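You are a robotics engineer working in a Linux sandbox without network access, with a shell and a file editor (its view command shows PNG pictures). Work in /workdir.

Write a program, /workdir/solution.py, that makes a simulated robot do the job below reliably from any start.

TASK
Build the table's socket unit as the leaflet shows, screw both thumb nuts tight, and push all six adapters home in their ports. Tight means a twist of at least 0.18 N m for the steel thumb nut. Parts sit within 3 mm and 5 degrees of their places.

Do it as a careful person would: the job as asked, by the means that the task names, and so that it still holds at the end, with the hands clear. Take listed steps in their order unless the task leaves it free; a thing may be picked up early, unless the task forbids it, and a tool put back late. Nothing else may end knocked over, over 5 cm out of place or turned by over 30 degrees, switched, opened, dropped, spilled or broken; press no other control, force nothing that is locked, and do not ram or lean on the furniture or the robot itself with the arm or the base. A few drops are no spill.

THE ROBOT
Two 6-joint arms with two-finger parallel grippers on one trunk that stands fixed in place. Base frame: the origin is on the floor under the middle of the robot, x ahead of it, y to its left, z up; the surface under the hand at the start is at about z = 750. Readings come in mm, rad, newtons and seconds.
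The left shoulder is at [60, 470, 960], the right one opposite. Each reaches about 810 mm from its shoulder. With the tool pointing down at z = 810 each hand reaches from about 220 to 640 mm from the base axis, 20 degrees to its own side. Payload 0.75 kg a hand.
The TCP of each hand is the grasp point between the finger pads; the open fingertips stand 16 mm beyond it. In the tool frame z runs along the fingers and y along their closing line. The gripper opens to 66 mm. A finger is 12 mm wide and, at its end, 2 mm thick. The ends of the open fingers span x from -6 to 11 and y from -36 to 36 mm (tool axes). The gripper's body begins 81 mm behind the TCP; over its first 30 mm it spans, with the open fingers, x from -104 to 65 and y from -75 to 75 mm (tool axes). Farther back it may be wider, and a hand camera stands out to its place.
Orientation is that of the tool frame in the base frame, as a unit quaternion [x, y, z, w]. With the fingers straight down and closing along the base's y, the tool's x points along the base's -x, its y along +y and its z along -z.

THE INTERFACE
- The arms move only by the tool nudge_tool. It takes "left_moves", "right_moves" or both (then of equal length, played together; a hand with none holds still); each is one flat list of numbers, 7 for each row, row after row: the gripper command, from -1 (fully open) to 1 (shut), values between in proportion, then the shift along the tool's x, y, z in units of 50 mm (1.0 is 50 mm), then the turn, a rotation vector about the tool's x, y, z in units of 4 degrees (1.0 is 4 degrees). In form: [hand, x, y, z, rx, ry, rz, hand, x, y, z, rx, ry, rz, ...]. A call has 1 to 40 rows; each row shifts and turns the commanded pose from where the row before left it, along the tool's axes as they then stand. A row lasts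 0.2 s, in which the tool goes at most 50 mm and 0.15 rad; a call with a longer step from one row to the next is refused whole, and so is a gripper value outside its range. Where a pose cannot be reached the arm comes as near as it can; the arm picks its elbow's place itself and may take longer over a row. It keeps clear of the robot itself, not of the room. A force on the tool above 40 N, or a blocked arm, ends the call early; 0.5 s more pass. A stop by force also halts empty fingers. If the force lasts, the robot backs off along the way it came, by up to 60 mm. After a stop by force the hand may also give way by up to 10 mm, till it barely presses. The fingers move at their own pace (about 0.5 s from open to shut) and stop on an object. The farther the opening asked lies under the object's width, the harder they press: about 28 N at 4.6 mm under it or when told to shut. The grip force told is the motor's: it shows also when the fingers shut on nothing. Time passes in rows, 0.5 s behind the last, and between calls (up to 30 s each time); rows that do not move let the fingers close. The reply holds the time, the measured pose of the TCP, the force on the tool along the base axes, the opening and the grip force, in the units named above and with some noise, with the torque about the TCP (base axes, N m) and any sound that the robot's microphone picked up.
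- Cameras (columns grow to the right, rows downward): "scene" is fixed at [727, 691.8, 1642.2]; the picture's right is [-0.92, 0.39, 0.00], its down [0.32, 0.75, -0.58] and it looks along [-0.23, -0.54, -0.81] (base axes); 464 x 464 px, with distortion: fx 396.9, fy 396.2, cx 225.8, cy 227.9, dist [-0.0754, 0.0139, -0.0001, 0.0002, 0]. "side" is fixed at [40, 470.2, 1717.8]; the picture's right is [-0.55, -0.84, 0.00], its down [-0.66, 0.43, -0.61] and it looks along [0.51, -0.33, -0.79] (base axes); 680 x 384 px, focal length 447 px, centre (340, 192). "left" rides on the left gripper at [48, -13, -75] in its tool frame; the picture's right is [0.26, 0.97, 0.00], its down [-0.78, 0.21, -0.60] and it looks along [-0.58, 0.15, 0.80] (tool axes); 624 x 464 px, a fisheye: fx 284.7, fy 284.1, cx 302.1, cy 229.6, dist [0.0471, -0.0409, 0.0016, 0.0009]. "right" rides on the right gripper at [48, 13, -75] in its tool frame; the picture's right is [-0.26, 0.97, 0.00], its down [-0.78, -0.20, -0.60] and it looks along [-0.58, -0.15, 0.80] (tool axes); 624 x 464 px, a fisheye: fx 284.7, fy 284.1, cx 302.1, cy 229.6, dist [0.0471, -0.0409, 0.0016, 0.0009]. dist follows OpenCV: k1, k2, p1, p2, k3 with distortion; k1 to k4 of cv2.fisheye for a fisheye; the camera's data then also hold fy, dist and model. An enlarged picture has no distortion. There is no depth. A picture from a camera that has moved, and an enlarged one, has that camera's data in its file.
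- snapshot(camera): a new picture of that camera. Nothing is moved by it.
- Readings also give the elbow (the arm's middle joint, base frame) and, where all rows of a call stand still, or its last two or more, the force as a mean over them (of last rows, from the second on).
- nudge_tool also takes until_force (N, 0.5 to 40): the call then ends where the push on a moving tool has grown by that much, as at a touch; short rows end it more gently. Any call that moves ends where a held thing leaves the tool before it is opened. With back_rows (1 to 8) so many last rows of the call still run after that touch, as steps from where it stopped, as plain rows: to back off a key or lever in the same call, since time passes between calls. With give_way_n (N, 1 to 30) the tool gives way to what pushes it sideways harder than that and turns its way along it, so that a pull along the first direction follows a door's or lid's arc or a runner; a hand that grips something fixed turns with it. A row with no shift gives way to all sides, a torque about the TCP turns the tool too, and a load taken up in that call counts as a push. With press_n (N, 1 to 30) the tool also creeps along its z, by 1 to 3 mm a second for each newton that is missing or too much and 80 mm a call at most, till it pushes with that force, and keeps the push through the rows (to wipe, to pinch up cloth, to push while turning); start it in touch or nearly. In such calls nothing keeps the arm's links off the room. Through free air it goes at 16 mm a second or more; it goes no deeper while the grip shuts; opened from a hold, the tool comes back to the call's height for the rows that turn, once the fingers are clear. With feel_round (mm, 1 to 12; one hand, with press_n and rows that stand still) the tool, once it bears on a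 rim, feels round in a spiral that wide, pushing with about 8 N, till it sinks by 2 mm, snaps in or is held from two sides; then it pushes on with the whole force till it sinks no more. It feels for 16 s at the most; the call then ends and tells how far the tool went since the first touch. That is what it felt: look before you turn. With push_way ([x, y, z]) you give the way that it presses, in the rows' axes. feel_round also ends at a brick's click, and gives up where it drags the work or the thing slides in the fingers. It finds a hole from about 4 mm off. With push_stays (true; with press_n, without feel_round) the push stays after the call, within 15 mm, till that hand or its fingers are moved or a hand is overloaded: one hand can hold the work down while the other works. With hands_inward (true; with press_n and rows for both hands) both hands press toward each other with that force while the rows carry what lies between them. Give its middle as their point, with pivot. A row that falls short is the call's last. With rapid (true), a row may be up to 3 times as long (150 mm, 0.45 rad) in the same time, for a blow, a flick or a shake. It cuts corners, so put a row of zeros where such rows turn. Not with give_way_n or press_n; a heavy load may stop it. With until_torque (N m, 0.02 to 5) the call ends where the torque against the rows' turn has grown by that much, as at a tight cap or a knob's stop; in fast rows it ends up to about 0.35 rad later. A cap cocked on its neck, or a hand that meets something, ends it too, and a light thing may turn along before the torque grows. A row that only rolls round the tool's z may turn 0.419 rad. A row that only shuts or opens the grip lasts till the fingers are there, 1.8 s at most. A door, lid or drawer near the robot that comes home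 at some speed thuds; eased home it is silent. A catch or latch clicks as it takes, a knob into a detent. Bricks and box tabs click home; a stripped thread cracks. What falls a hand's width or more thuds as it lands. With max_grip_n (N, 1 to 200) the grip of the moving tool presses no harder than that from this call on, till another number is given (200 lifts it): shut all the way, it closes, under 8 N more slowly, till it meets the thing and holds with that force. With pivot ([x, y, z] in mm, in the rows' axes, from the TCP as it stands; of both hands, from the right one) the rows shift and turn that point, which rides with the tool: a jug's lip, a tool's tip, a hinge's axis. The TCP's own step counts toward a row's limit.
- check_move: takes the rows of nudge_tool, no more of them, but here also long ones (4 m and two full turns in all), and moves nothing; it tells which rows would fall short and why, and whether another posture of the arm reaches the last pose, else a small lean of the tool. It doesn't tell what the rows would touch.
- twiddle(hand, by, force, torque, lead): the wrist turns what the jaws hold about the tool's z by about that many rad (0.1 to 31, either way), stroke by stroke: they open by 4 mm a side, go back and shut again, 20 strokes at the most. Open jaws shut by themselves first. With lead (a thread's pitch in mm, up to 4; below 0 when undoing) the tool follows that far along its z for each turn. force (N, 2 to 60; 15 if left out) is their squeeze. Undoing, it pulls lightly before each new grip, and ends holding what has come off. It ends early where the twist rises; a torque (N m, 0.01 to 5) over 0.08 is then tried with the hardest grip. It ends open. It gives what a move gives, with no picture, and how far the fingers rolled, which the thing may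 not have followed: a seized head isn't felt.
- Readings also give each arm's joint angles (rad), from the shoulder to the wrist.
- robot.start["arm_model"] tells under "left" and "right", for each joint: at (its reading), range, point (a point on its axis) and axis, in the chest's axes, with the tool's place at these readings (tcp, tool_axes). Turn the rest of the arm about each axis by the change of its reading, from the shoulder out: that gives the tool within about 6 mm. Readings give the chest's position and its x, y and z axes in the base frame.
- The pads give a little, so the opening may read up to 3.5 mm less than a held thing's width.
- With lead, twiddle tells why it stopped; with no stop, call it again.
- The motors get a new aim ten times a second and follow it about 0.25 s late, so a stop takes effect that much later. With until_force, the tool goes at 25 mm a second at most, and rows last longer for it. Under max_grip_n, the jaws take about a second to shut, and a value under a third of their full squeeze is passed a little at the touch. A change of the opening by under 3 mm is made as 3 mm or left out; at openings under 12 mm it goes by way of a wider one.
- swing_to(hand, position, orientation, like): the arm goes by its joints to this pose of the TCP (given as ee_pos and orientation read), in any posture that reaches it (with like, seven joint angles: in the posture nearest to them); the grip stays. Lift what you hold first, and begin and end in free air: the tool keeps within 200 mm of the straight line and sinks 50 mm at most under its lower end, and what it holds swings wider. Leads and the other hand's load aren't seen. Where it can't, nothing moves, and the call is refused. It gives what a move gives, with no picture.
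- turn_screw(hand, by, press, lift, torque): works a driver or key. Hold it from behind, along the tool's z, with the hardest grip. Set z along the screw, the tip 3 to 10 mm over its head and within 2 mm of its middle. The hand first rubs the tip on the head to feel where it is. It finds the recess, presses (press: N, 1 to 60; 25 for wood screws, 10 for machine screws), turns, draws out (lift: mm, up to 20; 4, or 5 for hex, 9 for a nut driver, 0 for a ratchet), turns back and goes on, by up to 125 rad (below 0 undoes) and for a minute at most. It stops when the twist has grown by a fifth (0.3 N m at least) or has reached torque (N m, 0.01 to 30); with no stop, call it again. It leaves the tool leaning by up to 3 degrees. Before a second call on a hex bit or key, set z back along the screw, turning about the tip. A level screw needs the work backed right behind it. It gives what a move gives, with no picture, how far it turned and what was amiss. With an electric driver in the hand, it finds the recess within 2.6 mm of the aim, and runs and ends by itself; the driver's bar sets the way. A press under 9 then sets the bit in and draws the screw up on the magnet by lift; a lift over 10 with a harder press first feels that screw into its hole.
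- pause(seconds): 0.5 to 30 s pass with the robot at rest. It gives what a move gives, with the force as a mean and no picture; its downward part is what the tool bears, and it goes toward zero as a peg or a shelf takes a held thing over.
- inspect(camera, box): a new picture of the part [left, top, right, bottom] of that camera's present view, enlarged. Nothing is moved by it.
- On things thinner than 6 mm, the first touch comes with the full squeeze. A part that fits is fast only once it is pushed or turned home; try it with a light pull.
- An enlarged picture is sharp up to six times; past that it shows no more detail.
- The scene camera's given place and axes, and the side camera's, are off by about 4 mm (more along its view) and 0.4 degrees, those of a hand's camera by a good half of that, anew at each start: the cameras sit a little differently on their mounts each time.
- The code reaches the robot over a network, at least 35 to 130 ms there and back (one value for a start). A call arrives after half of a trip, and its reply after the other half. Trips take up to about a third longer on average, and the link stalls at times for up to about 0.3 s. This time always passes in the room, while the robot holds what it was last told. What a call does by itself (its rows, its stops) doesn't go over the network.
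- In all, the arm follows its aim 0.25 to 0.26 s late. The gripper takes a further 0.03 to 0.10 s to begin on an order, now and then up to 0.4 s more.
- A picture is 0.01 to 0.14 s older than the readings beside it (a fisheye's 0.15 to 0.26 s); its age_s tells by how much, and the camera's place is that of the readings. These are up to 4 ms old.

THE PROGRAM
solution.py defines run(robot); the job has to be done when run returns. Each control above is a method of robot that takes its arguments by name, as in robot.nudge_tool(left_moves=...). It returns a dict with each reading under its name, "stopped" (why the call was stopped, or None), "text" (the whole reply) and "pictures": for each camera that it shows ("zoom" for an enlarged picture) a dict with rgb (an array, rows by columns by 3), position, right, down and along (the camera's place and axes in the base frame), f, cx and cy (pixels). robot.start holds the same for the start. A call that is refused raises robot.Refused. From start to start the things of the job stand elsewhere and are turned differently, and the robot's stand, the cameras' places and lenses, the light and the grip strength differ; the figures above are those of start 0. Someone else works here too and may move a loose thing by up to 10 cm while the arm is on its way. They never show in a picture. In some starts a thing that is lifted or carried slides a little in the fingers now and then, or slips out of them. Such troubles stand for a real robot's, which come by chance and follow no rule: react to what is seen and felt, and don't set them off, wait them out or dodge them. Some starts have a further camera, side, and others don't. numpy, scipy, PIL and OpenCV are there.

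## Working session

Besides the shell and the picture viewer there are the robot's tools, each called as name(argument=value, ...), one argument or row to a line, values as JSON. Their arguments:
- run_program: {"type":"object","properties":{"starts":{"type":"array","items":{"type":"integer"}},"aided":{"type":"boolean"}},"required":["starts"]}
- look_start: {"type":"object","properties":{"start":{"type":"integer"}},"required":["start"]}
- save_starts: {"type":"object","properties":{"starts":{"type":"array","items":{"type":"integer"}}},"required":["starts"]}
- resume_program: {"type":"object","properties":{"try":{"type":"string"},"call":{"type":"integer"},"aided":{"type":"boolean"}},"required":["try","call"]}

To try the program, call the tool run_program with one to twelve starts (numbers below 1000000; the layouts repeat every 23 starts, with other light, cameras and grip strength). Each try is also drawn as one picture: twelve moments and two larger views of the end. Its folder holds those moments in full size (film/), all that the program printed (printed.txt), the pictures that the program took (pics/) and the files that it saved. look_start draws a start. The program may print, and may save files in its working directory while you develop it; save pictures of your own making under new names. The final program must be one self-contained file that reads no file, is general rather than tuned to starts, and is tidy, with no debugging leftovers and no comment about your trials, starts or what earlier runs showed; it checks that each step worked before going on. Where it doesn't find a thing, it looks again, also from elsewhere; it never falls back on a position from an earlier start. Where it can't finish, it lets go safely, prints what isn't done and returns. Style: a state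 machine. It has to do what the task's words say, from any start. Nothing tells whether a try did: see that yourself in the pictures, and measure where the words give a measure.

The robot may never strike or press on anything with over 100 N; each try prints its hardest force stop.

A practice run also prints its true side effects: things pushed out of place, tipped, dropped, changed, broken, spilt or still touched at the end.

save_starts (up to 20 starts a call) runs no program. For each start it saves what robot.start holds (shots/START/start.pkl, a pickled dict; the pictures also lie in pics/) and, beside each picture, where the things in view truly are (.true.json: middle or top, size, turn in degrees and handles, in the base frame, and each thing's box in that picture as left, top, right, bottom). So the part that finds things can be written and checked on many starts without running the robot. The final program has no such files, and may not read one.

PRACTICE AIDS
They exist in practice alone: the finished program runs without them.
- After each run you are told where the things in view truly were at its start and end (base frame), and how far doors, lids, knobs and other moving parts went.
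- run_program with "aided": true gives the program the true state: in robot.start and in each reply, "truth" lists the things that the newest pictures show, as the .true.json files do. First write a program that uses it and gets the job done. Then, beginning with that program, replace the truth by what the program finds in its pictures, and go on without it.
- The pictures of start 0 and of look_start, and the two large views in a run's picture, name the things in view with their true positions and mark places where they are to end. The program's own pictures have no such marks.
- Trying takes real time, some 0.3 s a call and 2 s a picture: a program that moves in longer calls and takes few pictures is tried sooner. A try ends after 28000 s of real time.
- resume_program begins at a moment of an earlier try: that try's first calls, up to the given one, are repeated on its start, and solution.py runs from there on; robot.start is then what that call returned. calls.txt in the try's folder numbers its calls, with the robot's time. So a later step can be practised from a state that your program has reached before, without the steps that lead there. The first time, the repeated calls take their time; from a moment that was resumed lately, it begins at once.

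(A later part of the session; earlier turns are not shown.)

```bash
cd /workdir && cat src/40_arm.py src/50_room.py
```

```text
# ---------------------------------------------------------------- the arms

TABLE_Z = 750.0
UPPER_ARM, UPPER_BEND, FOREARM, HAND = np.hypot(60, 300), np.arctan2(60, 300), 300.0, 199.7
JOINT_LOW = np.array([-1.7, -1.2, 0.50, -2.2, 0.18, -2.9])
JOINT_HIGH = np.array([2.2, 1.225, 2.60, 2.2, 2.10, 2.9])
SAG = np.array([0, -41e-6, -25e-6, 0, 0, 0])
FRICTION = np.array([1.0, 12.0, 4.5, 2.5, 3.5, 4.5]) / 1000
STIFFNESS = np.array([80.0, 260.0, 260.0, 70.0, 100.0, 30.0]) * 1000
FULL_OPENING = 66.0


def hand_pointing(yaw, tilt=0.0):
    """The tool with its -x toward yaw, and its fingers tilted that way from straight down."""
    return turn(Z, yaw) @ turn(Y, -tilt) @ frame(np.diag([-1.0, 1.0, -1.0]))


class Arm:
    """One arm: its geometry, its readings, the errors learnt so far, and what it was last told."""

    def __init__(self, name, start):
        self.name = name
        self.side = 1 if name == "left" else -1
        self.shoulder = np.array([60.0, 470.0 * self.side, 960.0])
        self.signs = np.array([-self.side, 1, 1, -self.side, 1, -self.side])
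        self.offsets, self.mount_error = np.zeros(6), np.zeros(6)
        self.slack = np.array([-FRICTION, FRICTION])
        self.read(start)
        self.camera = Picture(start["pictures"][name])
        self.told_mount = inverse(self.told) @ self.camera.told_pose
        self.aim, self.aim_joints, self.ways = self.told, self.readings, np.ones(6, int)
        self.aim_known = False
        self.grip = -1.0
        self.load = self.grasp = self.load_in_view = None

    def read(self, reply):
        name = self.name
        self.told = frame(Rotation.from_quat(reply[name + "_orientation"]).as_matrix(), reply[name + "_ee_pos"])
        coarse = np.delete(np.array(reply[name + "_joint angles"], float), 2)
        self.readings = coarse + np.clip(np.nan_to_num(self.joints_for(self.told) - coarse), -0.001, 0.001)
        self.opening, self.squeeze = reply[name + "_width"], reply[name + "_grasp_force"]
        self.force = np.array(reply.get(name + "_mean force", reply[name + "_wrist_force"]))
        self.torque = np.array(reply[name + "_wrist_torque"])

    def chain(self, joints):
        """The tool's pose, a point on each joint's axis, and the axes."""
        angles = joints * self.signs
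        waist = rot(Z * angles[0])
        upper = waist @ rot(Y * angles[1])
        fore = upper @ rot(Y * angles[2])
        rolled = fore @ rot(Z * angles[3])
        hand = rolled @ rot(Y * angles[4])
        elbow = self.shoulder + upper @ (60, 0, 300)
        wrist = elbow + FOREARM * fore[:, 2]
        tool = frame(hand @ rot(Z * angles[5]), wrist + HAND * hand[:, 2])
        axes = np.array([Z, waist[:, 1], waist[:, 1], fore[:, 2], rolled[:, 1], hand[:, 2]]) * self.signs[:, None]
        return tool, np.array([self.shoulder, self.shoulder, elbow, wrist, wrist, wrist]), axes

    def pose_at(self, joints):
        return self.chain(joints)[0]

    def twists(self, joints):
        """How the hand moves with each joint, as columns in the room's axes."""
        _, points, axes = self.chain(joints)
        return np.r_[axes.T, np.cross(points, axes).T]

    def joints_for(self, poses):
        """The joint angles for one tool pose or a stack of them; not a number out of reach."""
        wrist = poses[..., :3, 3] - HAND * poses[..., :3, 2] - self.shoulder
        waist, out = np.arctan2(wrist[..., 1], wrist[..., 0]), np.hypot(wrist[..., 0], wrist[..., 1])
        cosine = ((wrist ** 2).sum(-1) - UPPER_ARM ** 2 - FOREARM ** 2) / (2 * UPPER_ARM * FOREARM)
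        bend = np.arccos(np.where(np.abs(cosine) <= 1, cosine, np.nan))
        upper = np.arctan2(out, wrist[..., 2]) - np.arctan2(FOREARM * np.sin(bend), UPPER_ARM + FOREARM * cosine)
        c, s, cw, sw = np.cos(upper + bend), np.sin(upper + bend), np.cos(waist), np.sin(waist)
        fore = np.array([[c * cw, c * sw, -s], [-sw, cw, 0 * s], [s * cw, s * sw, c]])
        m = np.einsum("ij...,...jk->ik...", fore, poses[..., :3, :3])
        angles = [waist, upper - UPPER_BEND, bend + UPPER_BEND, np.arctan2(m[1, 2], m[0, 2]),
                  np.arccos(np.clip(m[2, 2], -1, 1)), np.arctan2(m[2, 1], -m[2, 0])]
        return np.stack(angles, -1) * self.signs

    def room_left(self, poses):
        """How far, in radians, the joints stay inside their working ranges; below 0 out of them."""
        readings = self.joints_for(poses) - self.offsets
        return np.nan_to_num(np.minimum(readings - JOINT_LOW, JOINT_HIGH - readings), nan=-1.0).min(-1)

    def correction(self, readings):
        """Takes poses as the robot tells them to where they truly are."""
        return self.pose_at(readings + self.offsets) @ inverse(self.pose_at(readings))

    @property
    def joints(self):
        return self.readings + self.offsets

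    @property
    def tool(self):
        return self.correction(self.readings) @ self.told

    @property
    def mount(self):
        return self.told_mount @ small_move(self.mount_error)

    def sag(self, joints):
        tool, points, axes = self.chain(joints)
        return SAG * (np.cross(apply(tool, (0, 0, -100)) - points, -Z) * axes).sum(1)

    def lead(self, joints, ways):
        """How far the motors' aim has to lie from the angles at which the joints are to come to rest."""
        return self.sag(joints) + self.slack[ways, np.arange(6)] - self.offsets

    def bend(self, joints, force, point):
        """How much farther the aim has to lie for the hand to push with a force at a point of the room."""
        return self.twists(joints).T @ np.r_[np.cross(point, force), force] / STIFFNESS

    def learn_slack(self, which):
        miss = np.clip(self.aim_joints - self.joints - self.lead(self.joints, self.ways), -0.02, 0.02) * which
        self.slack += 0.25 * miss
        self.slack[self.ways, np.arange(6)] += 0.3 * miss

        """Sets the opening for the rows to come; an opening of 0 grips."""
        self.grip = float(np.clip(1 - 2 * opening / FULL_OPENING, -1, 1))


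class Calibration:
    """Learns the joints' offsets, the cameras' seats and the housing's place from sightings of the housing."""

    PRIOR = np.r_[rad([1.2, 1.2, 1.2, 2.5, 2.5, 2.5]), rad([0.3] * 3), 1.5, 1.5, 3.0]
    UNEXPLAINED = 0.12, 0.4

    def __init__(self, arms):
        self.arms = arms
        self.sightings = []
        self.housing = self.first_housing = None
        self.housing_prior = np.r_[rad([0.02, 0.02, 6.0]), 40.0, 40.0, 0.2]
        self.covariance = np.diag(np.r_[self.PRIOR, self.PRIOR, self.housing_prior] ** 2)

    def _camera(self, arm, readings, told_camera):
        """A hand camera's pose, and how it depends on the unknowns."""
        pose = arm.correction(readings) @ told_camera @ small_move(arm.mount_error)
        slope = np.zeros((6, 30))
        first = 12 * self.arms.index(arm)
        slope[:, first:first + 12] = np.c_[arm.twists(readings + arm.offsets), adjoint(pose)]
        return pose, slope

    def _against_housing(self, slope):
        return slope - np.c_[np.zeros((6, 24)), adjoint(self.housing)]

    def place(self, picture):
        """Sets where a hand camera's picture was taken from, and how sure that is."""
        picture.pose, slope = self._camera(picture.arm, picture.readings, picture.told_pose)
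        rest = spread(picture.pose, *self.UNEXPLAINED)
        picture.doubt = slope @ self.covariance @ slope.T + rest
        if self.housing is not None:
            slope = self._against_housing(slope)
            picture.housing_doubt = slope @ self.covariance @ slope.T + rest

    def gain(self, arm, joints):
        """How much a sighting from these joint angles would tell."""
        readings = joints - arm.offsets
        camera, slope = self._camera(arm, readings, arm.pose_at(readings) @ arm.told_mount)
        slope, noise = self._against_housing(slope), spread(camera, *self.UNEXPLAINED)
        return np.linalg.slogdet(np.eye(6) + slope @ self.covariance @ slope.T @ np.linalg.inv(noise))[1] / 2

    def guess_housing(self, pose):
        self.housing = self.first_housing = pose

    def add(self, picture, fit):
        outward = adjoint(picture.pose)
        information = outward.T @ fit.evidence @ outward + 1e-6 * np.eye(6)
        noise = np.linalg.inv(information) + spread(np.eye(4), *self.UNEXPLAINED)
        self.sightings.append((picture.arm, picture.readings, picture.told_pose,
                               inverse(picture.pose) @ fit.pose, np.linalg.inv(noise)))
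        for _ in range(3):
            self._improve()
        self.place(picture)

    def _improve(self):
        weights = np.r_[self.PRIOR, self.PRIOR, self.housing_prior] ** -2.0
        state = np.concatenate([np.r_[arm.offsets, arm.mount_error] for arm in self.arms]
                               + [twist_of(inverse(self.first_housing) @ self.housing)])
        normal, pull = np.diag(weights), -weights * state
        for index, (arm, readings, told_camera, seen, information) in enumerate(self.sightings):
            camera, slope = self._camera(arm, readings, told_camera)
            slope = adjoint(inverse(camera)) @ self._against_housing(slope)
            miss = twist_of(inverse(camera) @ self.housing @ inverse(seen))
            newest = index == len(self.sightings) - 1
            trust = 1.0 if newest and index < 8 else 1 / (1 + miss @ information @ miss / 40)
            normal += trust * slope.T @ information @ slope
            pull += trust * slope.T @ information @ miss
        self.covariance = np.linalg.inv(normal)
        step = self.covariance @ pull
        for arm, part in zip(self.arms, (step[:12], step[12:24])):
            arm.offsets, arm.mount_error = arm.offsets + part[:6], arm.mount_error + part[6:]
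        self.housing = self.housing @ small_move(step[24:])


class Blocked(Exception):
    """A move was stopped or couldn't be made."""


def eased(count):
    """Parts of a way, one for each row, that begin and end gently."""
    speeds = np.minimum(np.minimum(np.arange(1, count + 1), np.arange(count, 0, -1)) / 2.5, 1.0)
    return np.cumsum(speeds) / speeds.sum()


def row_count(mm, radians, speed, spin):
    need = max(mm / speed, radians / spin)
    return int(np.ceil(need + 1.7)) if need > 1.2 else 1 + int(need > 0.4) + int(need > 0.8)


class Rig:
    """Moves the arms and takes the pictures. Poses are true ones, as far as the calibration knows."""

    def __init__(self, robot):
        self.robot = robot
        self.reply = robot.start
        self.sounds = []
        self.left, self.right = self.arms = [Arm(name, robot.start) for name in ("left", "right")]
        self.calibration = Calibration(self.arms)

    def call(self, control, **arguments):
        try:
            self.reply = getattr(self.robot, control)(**arguments)
        except self.robot.Refused as refusal:
            raise Blocked(f"{control} was refused: {refusal}") from refusal
        for arm in self.arms:
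            if arm.name + "_ee_pos" in self.reply:
                arm.read(self.reply)
            if arm.name + " hand out of reach" in self.reply["text"]:
                arm.aim_known = False
        if self.reply.get("heard"):
            self.sounds.append(str(self.reply["heard"]))
        return self.reply

    def picture(self, arm, points=None, widest=200):
        """A picture from a hand's camera; if points are given, enlarged round them."""
        if points is None:
            data = self.call("snapshot", camera=arm.name)["pictures"][arm.name]
        else:
            pixels = arm.camera.project(apply(inverse(arm.tool @ arm.mount), points))
            low, high = pixels.min(0), pixels.max(0)
            half = np.clip((high - low).max() / 2 + 14, 54, widest)
            middle = np.clip((low + high) / 2, half, arm.camera.size - half)
            box = [int(v) for v in (*middle - half, *middle + half)]
            data = self.call("inspect", camera=arm.name, box=box)["pictures"]["zoom"]
        picture = Picture(data)
        picture.arm, picture.readings = arm, arm.readings
        picture.blockers = [planes_in(inverse(arm.mount), planes) for planes in finger_solids(arm.opening)]
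        self.calibration.place(picture)
        return picture

    def sync(self, arm, joints=None):
        """Gives the arm an absolute aim, so that rows start from a known one. Without joints it rests where it is."""
        joints = arm.joints if joints is None else joints
        aim_joints = joints - arm.offsets + arm.sag(joints) + arm.slack.mean(0)
        aim = arm.pose_at(aim_joints)
        self.call("swing_to", hand=arm.name, position=aim[:3, 3].tolist(),
                  orientation=Rotation.from_matrix(aim[:3, :3]).as_quat().tolist(),
                  like=np.insert(aim_joints, 2, 0).tolist())
        arm.aim, arm.aim_joints, arm.aim_known = aim, aim_joints, not self.reply["stopped"]

    @staticmethod
    def rows_through(arm, aims):
        """Rows that lead the arm's aim through these joint angles."""
        rows = []
        for joints in aims:
            pose = arm.pose_at(joints)
            step = inverse(arm.aim) @ pose
            count = int(max(norm(step[:3, 3]) / 49, norm(rotvec(step)) / 0.147)) + 1
            for k in range(count):
                part = inverse(between(np.eye(4), step, k / count)) @ between(np.eye(4), step, (k + 1) / count)
                rows.append([arm.grip, *part[:3, 3] / 50, *rotvec(part) / rad(4)])
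            arm.aim, arm.aim_joints = pose, joints
        return rows

    def play(self, arm, rows, rest=0, **options):
        """Plays rows, then some that stand still. Returns why they were stopped, if they were."""
        rows = rows + [[arm.grip] + [0.0] * 6] * rest
        for first in range(0, len(rows), 40):
            moves = {arm.name + "_moves": np.ravel(rows[first:first + 40]).tolist()}
            if self.call("nudge_tool", **moves, **options)["stopped"]:
                arm.aim_known = False
                break
        return self.reply["stopped"]

    def follow(self, arm, path, rest=0, free=True, push=0.0, **options):
        """Takes the arm along a path of joint angles, with a lead against weight and friction.

        free tells that it is to end in touch with nothing; push is a downward force to keep up."""
        if not arm.aim_known:
            self.sync(arm)
        aims, first = [], arm.joints
        last = first
        for joints in path:
            turned = np.abs(joints - last) > 0.0015
            arm.ways = np.where(turned, joints > last, arm.ways).astype(int)
            last = np.where(turned, joints, last)
            aims.append(joints + arm.lead(joints, arm.ways) + arm.bend(joints, -push * Z, arm.pose_at(joints)[:3, 3]))
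        stopped = self.play(arm, self.rows_through(arm, aims), rest, **options)
        if stopped and free:
            raise Blocked(stopped)
        if free and arm.aim_known:
            arm.learn_slack(np.abs(path[-1] - first) > 0.003)
        return stopped

    @staticmethod
    def line(arm, start, goal, speed=30.0, spin=0.1):
        """The joint angles along a straight way of the tool."""
        step = inverse(start) @ goal
        parts = eased(row_count(norm(step[:3, 3]), norm(rotvec(step)), speed, spin))
        path = arm.joints_for(np.array([between(start, goal, part) for part in parts]))
        if np.isnan(path).any() or np.abs(np.diff(np.r_[[arm.joints_for(start)], path], axis=0)).max() > 1.0:
            raise Blocked("a straight way is out of reach")
        return list(path)

    @staticmethod
    def sweep(arm, start, goal):
        """The joint angles along an even turn of all joints."""
        poses = [arm.pose_at(start + (goal - start) * part) for part in np.linspace(0, 1, 7)]
        steps = [inverse(a) @ b for a, b in zip(poses, poses[1:])]
        mm, radians = max(norm(step[:3, 3]) for step in steps), max(norm(rotvec(step)) for step in steps)
        return [start + (goal - start) * part for part in eased(row_count(6 * mm, 6 * radians, 46, 0.138))]

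    def glide(self, arm, goal, speed=30.0, rest=0, free=True):
        return self.follow(arm, self.line(arm, arm.tool, goal, speed), rest, free)

    def press(self, arm, goal, newtons, point, count=4):
        """Aims so that the tool, once it is in the goal, pushes straight down through a point of the room."""
        if not arm.aim_known:
            self.sync(arm)
        joints, lower = arm.joints_for(np.array([goal, moved(goal, -Z)]))
        if np.isnan(joints + lower).any():
            raise Blocked("a push is out of reach")
        arm.ways = np.where(np.abs(lower - joints) > 2e-4, lower > joints, arm.ways).astype(int)
        aim = joints + arm.lead(joints, arm.ways) + arm.bend(joints, -newtons * Z, point)
        aims = [arm.aim_joints + (aim - arm.aim_joints) * (k + 1) / count for k in range(count)]
        return self.play(arm, self.rows_through(arm, aims), 2)

    def feel(self, arm, newtons, radius):
        """Lowers the tool till it bears, and feels round for a way in."""
        self.play(arm, [], 2, press_n=newtons, feel_round=radius, push_way=(-arm.told[2, :3]).tolist())
        arm.aim_known = False

    def set_opening(self, arm, opening):
        arm.set_grip(opening)
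        self.play(arm, [], 1)
# ---------------------------------------------------------------- keeping clear of things

def grid(low, high, step):
    axes = [np.linspace(a, b, int(np.ceil((b - a) / step)) + 1) for a, b in zip(low, high)]
    return np.array(list(itertools.product(*axes)))


def balls_filling(low, high, radius):
    """Rows (x, y, z, radius) of balls that line a box from inside."""
    low, high = np.add(low, 0.8 * radius), np.subtract(high, 0.8 * radius)
    points = grid(low, np.maximum(low, high), 1.3 * radius)
    points = points[(np.isclose(points, low) | np.isclose(points, np.maximum(low, high))).any(1)]
    return np.c_[points, np.full(len(points), radius)]


def finger_balls():
    """One finger, its y counted outward from half the opening."""
    levels = [16, -39, -50, -60, -81]
    outline = np.array([(-5.5, 6.5, 0, 2.5), (-20, 19, 3, 20), (-24, 28, 5.5, 23), (-25, 29, 6, 23), (-19, 19, 7, 23)])
    balls = []
    for z in (15, 12, 9, 6, 2, -2, -7, -12, -18, -25, -33, -42, -52, -63, -74):
        x0, x1, y0, y1 = (np.interp(-z, -np.array(levels), column) for column in outline.T)
        radius = (y1 - y0) / 2
        for x in np.linspace(x0 + radius, x1 - radius, int(np.ceil((x1 - x0) / max(1.5 * radius, 3.5)))):
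            balls.append((x, (y0 + y1) / 2, z, radius))
    return np.array(balls)


FINGER_BALLS = finger_balls()
BODY_BALLS = np.concatenate([
    balls_filling((-28, -75, -105), (28, 75, -81), 10), balls_filling((43, -26, -98), (66, 26, -69), 8),
    balls_filling((-116, -32, -138), (-62, 32, -83), 12), balls_filling((-70, -30, -150), (50, 30, -95), 20),
    balls_filling((-45, -50, -235), (45, 50, -105), 28)])


def hand_balls(opening):
    finger = FINGER_BALLS + (0, opening / 2, 0, 0)
    return np.concatenate([finger, finger * (1, -1, 1, 1), BODY_BALLS])


def box_balls(pose, low, high, radius=3.0):
    balls = balls_filling(low, high, min(radius, 0.5 * np.subtract(high, low).min()))
    return np.c_[apply(pose, balls[:, :3]), balls[:, 3]]


class Obstacles:
    """Boxes, each given as (pose, low corner, high corner), and the table top."""

    def __init__(self, boxes, table=True):
        self.table = table
        self.halves = [np.subtract(high, low) / 2 for _, low, high in boxes]
        self.inward = [inverse(pose @ shift(*np.add(low, high) / 2)) for pose, low, high in boxes]

    def gaps(self, poses, balls, enough=30.0):
        """For each pose, the least gap between the balls that ride with it and any obstacle, up to enough."""
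        poses = np.reshape(poses, (-1, 4, 4))
        points = balls[:, :3] @ poses[:, :3, :3].transpose(0, 2, 1) + poses[:, None, :3, 3]
        radii = np.broadcast_to(balls[:, 3], points.shape[:2])
        lowest = points[..., 2] - radii
        gaps = np.minimum(lowest.min(1) - TABLE_Z, enough) if self.table else np.full(len(poses), enough)
        owner = np.broadcast_to(np.arange(len(poses))[:, None], radii.shape).ravel()
        points, radii, lowest = points.reshape(-1, 3), radii.ravel(), lowest.ravel()
        for inward, half in zip(self.inward, self.halves):
            top = inverse(inward)[2, 3] + np.abs(inward[:3, 2]) @ half
            near = np.nonzero(lowest < top + enough)[0]
            beyond = np.abs(apply(inward, points[near])) - half
            close = beyond.max(1) < enough + radii[near]
            beyond, near = beyond[close], near[close]
            distance = np.linalg.norm(np.maximum(beyond, 0), axis=1) + np.minimum(beyond.max(1), 0)
            np.minimum.at(gaps, owner[near], distance - radii[near])
        return gaps


def route(arm, start, goal, obstacles, balls, margin=14.0):
    """Joint angles to pass through from start to goal, keeping the balls clear of the obstacles."""
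    end_gaps = obstacles.gaps([arm.pose_at(start), arm.pose_at(goal)], balls)

    def clear(a, b):
        count = int(np.abs(b - a) @ (30, 30, 25, 10, 12, 8)) + 3
        poses = np.array([arm.pose_at(a + (b - a) * part) for part in np.linspace(0, 1, count)])
        need = np.full(count, margin)
        for end, gap in zip((start, goal), end_gaps):
            away = np.linalg.norm(poses[:, :3, 3] - arm.pose_at(end)[:3, 3], axis=1)
            need = np.minimum(need, gap - 1 + 0.1 * away)
        return (obstacles.gaps(poses, balls) >= need).all()

    def raised(joints, amount):
        return np.maximum(joints - amount * np.array([0, 1.0, -0.35, 0, -0.5, 0]), JOINT_LOW)

    def drawn_in(joints):
        return np.r_[joints[0], 0.0, 1.55, 0.0, 1.45, joints[5]]

    ways = [[]]
    for amount in (0.1, 0.2, 0.35):
        ways += [[raised((start + goal) / 2, amount)], [raised(start, amount), raised(goal, amount)]]
    for amount in (0.1, 0.25):
        ways.append([raised(start, amount), drawn_in(start), drawn_in(goal), raised(goal, amount)])
    for way in ways:
        stops = [start, *way, goal]
        if all(clear(a, b) for a, b in zip(stops, stops[1:])):
            return stops
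    raise Blocked("no clear way was found")


VIEW_TURNS = np.array([hand_pointing(rad(yaw), rad(tilt)) @ turn(X, rad(lean))
                       for yaw in range(0, 360, 15) for tilt in range(-55, 46, 10) for lean in (-20, 0, 20)])


def viewpoints(arm, target, distance, upward=0.15):
    """Tool poses within reach from which the camera has the target a little above its middle."""
    cameras = VIEW_TURNS @ arm.mount
    ways = unit(cameras[:, :3, 2] - upward * cameras[:, :3, 1])
    cameras[:, :3, 3] = target - distance * ways
    poses = cameras @ inverse(arm.mount)
    keep = arm.room_left(poses) > 0.05
    return poses[keep], ways[keep]


def effort(start, joints):
    """About how many seconds it takes to go from the joint angles start to others."""
    return np.linalg.norm((joints - start) * (2.6, 2.4, 1.9, 1.4, 1.4, 1.4), axis=-1)


def first_clear(poses, costs, obstacles, balls, margin):
    """The cheapest of the poses that keeps the margin, or None."""
    order = np.argsort(costs)
    order = order[np.isfinite(costs[order])]
    for first in range(0, len(order), 12):
        batch = order[first:first + 12]
        good = batch[obstacles.gaps(poses[batch], balls, margin + 1) >= margin]
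        if len(good):
            return poses[good[0]]
    return None
```

```bash
cd /workdir && cat src/55_things.py src/60_plan.py src/70_bench.py
```

```text
# ---------------------------------------------------------------- the parts, and ways to hold them

PAD = 10.0
HALF_TURN = turn(Z, np.pi)
UPRIGHT, ON_FRONT, ON_BACK = np.eye(4), turn(X, np.pi / 2), turn(X, -np.pi / 2)
ON_LEFT, ON_RIGHT, UPSIDE_DOWN = turn(Y, np.pi / 2), turn(Y, -np.pi / 2), turn(X, np.pi)
Grasp = namedtuple("Grasp", "pose width cost")
Grasp.__doc__ = "The tool's pose in a part's axes, the width between the fingers, and how poor a hold it is."


def pinch(point, yaw, tilt):
    """The tool with its pads on a point of a part."""
    return shift(*point) @ hand_pointing(rad(yaw), rad(tilt)) @ shift(z=-PAD)


def module_grasps(colour):
    return [Grasp(pinch((0, 0, 25.5), yaw, tilt), MODULE_DEPTH if yaw % 180 == 0 else MODULE_WIDTH[colour],
                  (min(abs(tilt), 65) / 45) ** 2)
            for yaw, tilt in itertools.product((0, 90, 180, 270), range(-180, 180, 5))]


def plug_grasps(colour):
    width, depth, height, _ = PLUGS[colour]
    grasps = []
    for yaw, tilt, part in itertools.product((0, 90, 180, 270), range(-130, 131, 5), (0.5, 0.72)):
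        thin, pose = yaw % 180 == 0, pinch((0, 0, part * height), yaw, tilt)
        cost = (min(abs(tilt), 65) / 55) ** 2 + 0.3 * (part > 0.6) + 0.2 * (not thin)
        if abs(tilt) <= 65 or not thin:
            grasps.append(Grasp(pose, depth if thin else width, cost))
        if not thin and part == 0.5 and abs(tilt) >= 30 and depth < 20:
            grasps.append(Grasp(shift(y=(depth / 2 - 10) * np.sign(pose[1, 2])) @ pose, width, cost + 1))
    if colour in CHARGERS:
        for face, yaw, tilt in itertools.product((ON_FRONT, ON_BACK), (0, 180), range(-50, 51, 5)):
            pose = shift(z=height / 2) @ inverse(face) @ pinch((0, 0, 7.5), yaw, tilt)
            grasps.append(Grasp(pose, height, 3 + (tilt / 45) ** 2))
    return grasps


def nut_grasps():
    return [Grasp(pinch((0, 0, 11), yaw, tilt), 2 * NUT_RADIUS, (min(abs(tilt), 60) / 40) ** 2)
            for yaw, tilt in itertools.product(range(0, 360, 15), (0, *range(-50, 51, 20), -130, -90, 90, 130))]


def hood_grasps():
    """Across both sides, or by one rim with a finger in a window."""
    rim, grasps = HOOD_Y - HOOD_RIM / 2, []
    for yaw, tilt in itertools.product((0, 180), range(-55, 56, 5)):
        grasps.append(Grasp(pinch((0, 0, 12), yaw, tilt), 2 * HOOD_Y, (tilt / 45) ** 2))
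        for x, y in itertools.product((-22, -16, 16), (-rim, rim)):
            grasps.append(Grasp(pinch((x, y, 15), yaw, tilt), HOOD_RIM, 2 + (tilt / 45) ** 2 + (x / 20) ** 2))
    return grasps


def hood_pieces():
    """The hood's sides, rims and ribs, as boxes."""
    roof, inner = HOOD_TOP - HOOD_ROOF, HOOD_Y - HOOD_RIM
    edges = [-HOOD_X, *(x + side * (MODULE_WIDTH[colour] / 2 - 1) for colour, x in BAYS.items() for side in (-1, 1)), HOOD_X]
    pieces = [((left, -inner, roof), (right, inner, HOOD_TOP)) for left, right in zip(edges[::2], edges[1::2])]
    for near, far in ((-HOOD_Y, -inner), (inner, HOOD_Y)):
        pieces.append(((-HOOD_X, near, 0), (HOOD_X, far, HOOD_TOP)))
    return pieces


class Part:
    """One thing to be built in. Its pose is None till it is found; its seats are given in the housing's axes."""

    def __init__(self, kind, colour, shape, grasps, seats):
        self.kind, self.colour, self.shape, self.grasps, self.seats = kind, colour, shape, grasps, seats
        self.name = f"{colour} {kind}"
        self.boxes = list(shape.boxes)
        if kind == "plug":
            width, depth, _, tip = PLUGS[colour]
            self.boxes.append((np.array([-0.35 * width, -0.2 * depth, -tip]), np.array([0.35 * width, 0.2 * depth, 0])))
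        self.pieces = hood_pieces() if kind == "hood" else [] if kind == "nut" else shape.boxes
        self.corners = np.concatenate([box_corners(low, high) for low, high in self.boxes])
        self.middle = (shape.boxes[0][0] + shape.boxes[-1][1]) / 2
        self.radius = np.linalg.norm(self.corners - self.middle, axis=1).max()
        self.balls = np.concatenate([box_balls(np.eye(4), low, high, 7.0 if kind == "hood" else 4.0)
                                     for low, high in self.boxes])
        self.pose = None
        self.done = False

    def placed_boxes(self):
        return [(self.pose, low, high) for low, high in self.boxes]

    def solids(self):
        return [planes_in(self.pose, planes) for planes in self.shape.solids]

    def resting(self, face, x, y, yaw, level=TABLE_Z):
        """The part's pose as it lies on one of its faces with its middle over a point."""
        pose = turn(Z, yaw) @ face @ shift(*-self.middle)
        return moved(pose, (x, y, level - apply(pose, self.corners)[:, 2].min()))

    def turned(self, pose, axis, angle):
        """The pose turned about the part's middle, round an axis of the room."""
        middle = apply(pose, self.middle)
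        return shift(*middle) @ turn(axis, angle) @ shift(*-middle) @ pose


def all_parts():
    """The parts in the leaflet's order."""
    def either_way(x, z):
        return [shift(x, 0, z), shift(x, 0, z) @ HALF_TURN]

    def any_way(x, z):
        return [shift(x, 0, z) @ turn(Z, rad(yaw)) for yaw in range(0, 360, 30)]

    return ([Part("module", colour, module_shape(colour), module_grasps(colour), either_way(x, BAY_FLOOR))
             for colour, x in BAYS.items()]
            + [Part("hood", "grey", hood_shape(), hood_grasps(), [shift(z=ROOF_TOP - HOOD_TOP)])]
            + [Part("nut", place, nut_shape(), nut_grasps(), any_way(x, ROOF_TOP))
               for place, x in (("right", STUD_X), ("left", -STUD_X))]
            + [Part("plug", colour, plug_shape(colour), plug_grasps(colour), either_way(BAYS[colour], BAY_FLOOR + MODULE_TOP))
               for colour in PLUGS])
# ---------------------------------------------------------------- planning how a part gets to its place

HOVER, LIFT = 50.0, 45.0
Step = namedtuple("Step", "arm grasp source goal last")
Step.__doc__ = """One carry: the arm and its grasp, the part's pose once the fingers have shut on it,
its pose afterwards, and whether that is its final place."""


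def ways_in_and_out(tools):
    """For each tool pose: itself, backed off along the fingers, and lifted."""
    backed = [tools @ shift(z=-distance) for distance in (0, 12, 28, HOVER)]
    lifted = [shift(z=height) @ tools for height in (15, LIFT)]
    return np.stack(backed + lifted, 1)


def finger_room(obstacles, own, tool, width, leaving=False):
    """The best play for each finger beside a part, and the gap that the hand then has on its way.

    A hand that is only leaving the part needs less play."""
    bonus = 3.0 * leaving
    poses = ways_in_and_out(tool[None])[0]
    lifted = obstacles.gaps(poses[4:], hand_balls(width), 12).min()
    best = (-np.inf, 0.0)
    for play in (11.0, 7.0, 4.0, 1.5):
        if min(play + bonus, lifted) > best[0]:
            balls = hand_balls(min(width + 2 * play, FULL_OPENING))
            near = min(play, own.gaps(poses[:3], balls, 12).min()) + bonus
            best = max(best, (min(obstacles.gaps(poses[:4], balls, 12).min(), near, lifted), play))
    return best[1], best[0]


def own_obstacle(part, pose):
    return Obstacles([(pose, low, high) for low, high in part.pieces], table=False)


class Stance:
    """What each grasp costs an arm on a part in one pose. Gaps are worked out when they are asked for."""

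    def __init__(self, arm, grasps, pose, obstacles, own, seated=False, extra=0.0):
        self.arm, self.grasps, self.pose, self.obstacles, self.own, self.seated = arm, grasps, pose, obstacles, own, seated
        self.tools = pose @ np.array([grasp.pose for grasp in grasps])
        slope = np.degrees(np.arccos(np.clip(-self.tools[:, 2, 2], -1, 1)))
        room = np.full(len(grasps), -1.0)
        room[slope < 66] = arm.room_left(ways_in_and_out(self.tools[slope < 66])).min(1)
        self.costs = np.where(room > 0, extra + 1.5 * np.exp(-np.abs(room) / 0.1) + (slope / 60) ** 4, np.inf)
        self.checked = ~np.isfinite(self.costs)

    def check(self, index):
        """Adds the cost of a tight gap; tells whether that had been done before."""
        if self.checked[index]:
            return True
        _, gap = finger_room(self.obstacles, self.own, self.tools[index], self.grasps[index].width, self.seated)
        gap += 1.5 * self.seated
        self.costs[index] += 6 * np.exp(-gap / 1.5) if gap > 0.6 else np.inf
        self.checked[index] = True
        return False


def twisted_poses(part):
    """Poses into which shutting fingers can turn a part, each with its cost."""
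    if part.kind == "nut":
        return [(part.pose, 0.0)]
    if part.kind == "hood":
        rims = [shift(0, side * (HOOD_Y - HOOD_RIM / 2), HOOD_TOP - 3) for side in (-1, 1)]
        return [(part.pose, 0.0)] + [
            (part.pose @ rim @ turn(X, -np.sign(rim[1, 3]) * rad(angle)) @ inverse(rim), (angle / 20) ** 2)
            for rim in rims for angle in (10, 18, 25, 32)]
    return [(part.turned(part.pose, Z, rad(angle)), (angle / 11) ** 2) for angle in (0, -7, 7, -14, 14, -21, 21)]


def plan_carries(part, arms, goals, spots, obstacles, held=None, most=3):
    """The cheapest chain of carries from where the part lies to one of the goals, by way of the spots.

    If the part is in a hand already, held is that arm with its grasp."""
    grasps = part.grasps + ([held[1]] if held else [])
    own = np.array([grasp.cost for grasp in grasps])

    def place(pose, true_pose, **options):
        return [Stance(arm, grasps, pose, obstacles, own_obstacle(part, true_pose), **options) for arm in arms]

    def table(places):
        return np.array([[stance.costs for stance in stances] for stances in places], np.float32).reshape(len(places), -1)

    if held:
        starts = [place(np.eye(4), np.eye(4))]
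        for stance in starts[0]:
            stance.costs[:], stance.checked[:] = np.inf, True
        starts[0][arms.index(held[0])].costs[-1] = 0
    else:
        starts = [place(pose, part.pose, extra=cost) for pose, cost in twisted_poses(part)]
    ends = [place(goal, goal, seated=True) for goal in goals]
    stops, best = [], (np.inf, None)
    for count in range(1, most + 1):
        if best[0] < 4.0 * count + 2.0 or (count > 1 and not spots):
            break
        if count == 2:
            stops = [place(spot, spot) for spot in spots]
        layers = [starts] + [stops] * (count - 1) + [ends]
        while True:
            total, trail = np.zeros(len(starts)), []
            for k in range(count):
                picked = total[:, None] + table(layers[k])
                weights = np.tile(own, len(arms)) * (1.0 if k == count - 1 else 0.3) + 4.0
                sums = picked.min(0) + weights + table(layers[k + 1])
                total = sums.min(1)
                trail.append((sums.argmin(1), picked.argmin(0)))
            if not total.min() < best[0]:
                break
            index, steps, sure = int(total.argmin()), [], True
            for k in reversed(range(count)):
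                choice = trail[k][0][index]
                side, number = divmod(int(choice), len(grasps))
                target = layers[k + 1][index][side]
                index = trail[k][1][choice]
                source = layers[k][index][side]
                sure &= source.check(number) & target.check(number)
                steps.insert(0, Step(arms[side], grasps[number], source.pose, target.pose, k == count - 1))
            if sure:
                best = (total.min(), steps)
                break
    return best[1]
# ---------------------------------------------------------------- what stands on the table, and moving among it

PARKED = np.array([0.2, -0.3, 1.75, 0.0, 1.5, 0.3])
HOUSING_BOXES = [((-162.4, -44.8, 0), (162.4, 44.8, 3.5)), ((-153.5, -26.2, 0), (153.5, 26.2, RIM))] + [
    ((x - half, -half, 0), (x + half, half, top))
    for x in (-STUD_X, STUD_X) for half, top in ((6.5, COLLAR_TOP), (3.0, STUD_TOP))]
HOUSING_CORNERS = box_corners((-162, -45, 0), (162, 45, RIM))
TRUNK = (np.eye(4), (-300, -330, TABLE_Z), (125, 330, 1300))
MODULE_TRAY_BOXES = [((-45, -37, 0), (135, 213, 10))]
PLUG_TRAY_BOXES = [((-45, -35, 0), (135, 135, 24.5)), ((-45, -112, 0), (135, -35, 8))] + [
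    ((x - 2.5, -82.5, 0), (x + 2.5, -77.5, 20)) for x in (0, 85)]


class Trouble(Exception):
    """A step didn't work out and has to be thought over."""


class Bench:
    """Knows where things are, and takes the hands and cameras to them."""

    def __init__(self, robot):
        self.rig = Rig(robot)
        self.arms, self.calibration = self.rig.arms, self.rig.calibration
        self.parts = all_parts()
        self.housing_shape = housing_shape()
        self.fixtures = []

    @property
    def housing(self):
        return self.calibration.housing

    def part(self, colour, kind):
        return next(part for part in self.parts if (part.colour, part.kind) == (colour, kind))

    def lying(self, *skip):
        held = [arm.load for arm in self.arms]
        return [part for part in self.parts if part.pose is not None and part not in skip and part not in held]

    def fixed_boxes(self):
        return self.fixtures + [TRUNK] + [(self.housing, low, high) for low, high in HOUSING_BOXES]

    def obstacles(self, *skip):
        return Obstacles(self.fixed_boxes() + [box for part in self.lying(*skip) for box in part.placed_boxes()])

    def solids(self, *skip):
        """What can hide a part from a camera."""
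        fixed = [planes_in(pose, box_planes(np.add(low, 0.4), np.subtract(high, 0.4)))
                 for pose, low, high in self.fixed_boxes()]
        return fixed + [planes for part in self.lying(*skip) for planes in part.solids()]

    @staticmethod
    def hold(arm):
        """The pose of the held part in the tool's axes."""
        return arm.mount @ arm.load_in_view

    def balls(self, arm):
        balls = hand_balls(arm.opening)
        if arm.load is not None:
            own = arm.load.balls
            balls = np.r_[balls, np.c_[apply(self.hold(arm), own[:, :3]), own[:, 3]]]
        return balls

    def travel(self, arm, goal, rest=1):
        """Takes a hand to a pose, or to joint angles, once the other hand is out of the way."""
        for other in self.arms:
            if other is not arm and np.abs(other.joints - PARKED).max() > 0.2:
                self.swing(other, PARKED, 0)
        self.swing(arm, arm.joints_for(goal) if goal.shape == (4, 4) else goal, rest)

    def swing(self, arm, joints, rest):
        if np.isnan(joints).any():
            raise Blocked("a pose is out of reach")
        stops = route(arm, arm.joints, joints, self.obstacles(), self.balls(arm))
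        self.rig.follow(arm, [q for a, b in zip(stops, stops[1:]) for q in self.rig.sweep(arm, a, b)], rest)

    def spots(self, part):
        """Poses in which a part can be laid down on the bare table, to be taken anew."""
        obstacles, hood = self.obstacles(part), part.kind == "hood"
        places = np.array([shift(x, y, TABLE_Z + 8) for x in range(270, 421, 25) for y in range(-300, 301, 25)])
        reach = balls_filling((-45, -175, -8), (45, 175, 8), 8) if hood else np.array([(0, 0, 0, part.radius + 12)])
        obstacles.table = False
        gaps = obstacles.gaps(places, reach, 30)
        wishes = [(330, 90), (330, -90)] if hood else [(310, 0), (310, 90), (310, -90), (310, 220), (310, -220)]
        costs = [np.linalg.norm(places[:, :2, 3] - wish, axis=1) - 4 * gaps + 1e4 * (gaps < 0) for wish in wishes]
        points = {tuple(places[cost.argmin(), :2, 3]) for cost in costs if cost.min() < 5e3}
        faces = [ON_FRONT, ON_BACK] if part.kind == "plug" else [UPRIGHT]
        if part.kind == "module" and part.pose is not None and part.pose[2, 2] < -0.5:
            faces += [ON_LEFT, ON_RIGHT]
        yaws = (-90, 90) if hood else (0,) if part.kind == "nut" else range(0, 360, 30)
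        return [part.resting(face, x, y, rad(yaw)) for face in faces for x, y in sorted(points) for yaw in yaws]

    def fit_housing(self, picture, solids=()):
        """Where the housing lies as this picture sees it; the calibration learns from that."""
        solids = [*solids, *(planes for part in self.lying() for planes in part.solids())]
        fit = fit_shape(picture, self.housing_shape, self.housing, picture.housing_doubt, solids)
        if fit.support < 0.6 or fit.count < 40:
            return None
        seen = inverse(picture.pose) @ fit.pose
        self.calibration.add(picture, fit)
        return picture.pose @ seen

    def fit_part(self, picture, part, poses, reach, degrees=(1.0, 1.0, 4.0), depth=3.0, most=3):
        """The best fit of a part that lies within reach of one of the poses, which share their middle."""
        solids, middle = self.solids(part), apply(poses[0], part.middle)
        view = Overhead(picture, middle, 1.6 * part.radius + reach, part.radius / 36, solids)
        fits = [Fit(poses[0], None, 0.0, 0, None)]
        for _, pose in view.search(part.shape, poses, reach, most):
            middle = apply(pose, part.middle)
            ray = np.r_[0, 0, 0, depth * unit(middle - picture.pose[:3, 3])]
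            doubt = spread(shift(*middle), degrees, 0.03 * part.radius) + np.outer(ray, ray)
            fits.append(fit_shape(picture, part.shape, pose, doubt, solids, tries=16))
        return max(fits, key=lambda fit: fit.support)

    def look_again(self, arm, part, reach=14):
        """Fits a part near where it was, from where the hand is. Tells whether it is there."""
        corners = part.middle + (1 + reach / part.radius) * (part.corners - part.middle)
        picture = self.rig.picture(arm, apply(part.pose, corners))
        angles = (0, -2, 2) if part.kind == "hood" else (0, -10, 10)
        fit = self.fit_part(picture, part, [part.turned(part.pose, Z, rad(angle)) for angle in angles], reach)
        if fit.support > 0.5:
            part.pose = fit.pose
        return fit.support > 0.5

    def fit_load(self, picture, others=()):
        """Fits the held part, at first as if it had hardly moved in the fingers."""
        arm, best = picture.arm, None
        pads = picture.pose @ inverse(arm.mount) @ shift(z=PAD)
        for degrees, mm, handicap in (((0.7, 2.0, 0.7), (1.5, 0.8, 1.5), 0.0), ((3.0, 12.0, 3.0), (4.0, 1.0, 4.0), 0.08)):
            for guess in (arm.load_in_view, *others):
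                fit = fit_shape(picture, arm.load.shape, picture.pose @ guess, spread(pads, degrees, mm), self.solids(),
                                widest=90)
                if best is None or fit.support - handicap > best.support:
                    best = fit
            if best.support > 0.7:
                break
        if best.support > 0.45:
            arm.load_in_view = inverse(picture.pose) @ best.pose
        return best

    def load_solids(self, picture):
        return [planes_in(picture.pose @ picture.arm.load_in_view, planes) for planes in picture.arm.load.shape.solids]
```

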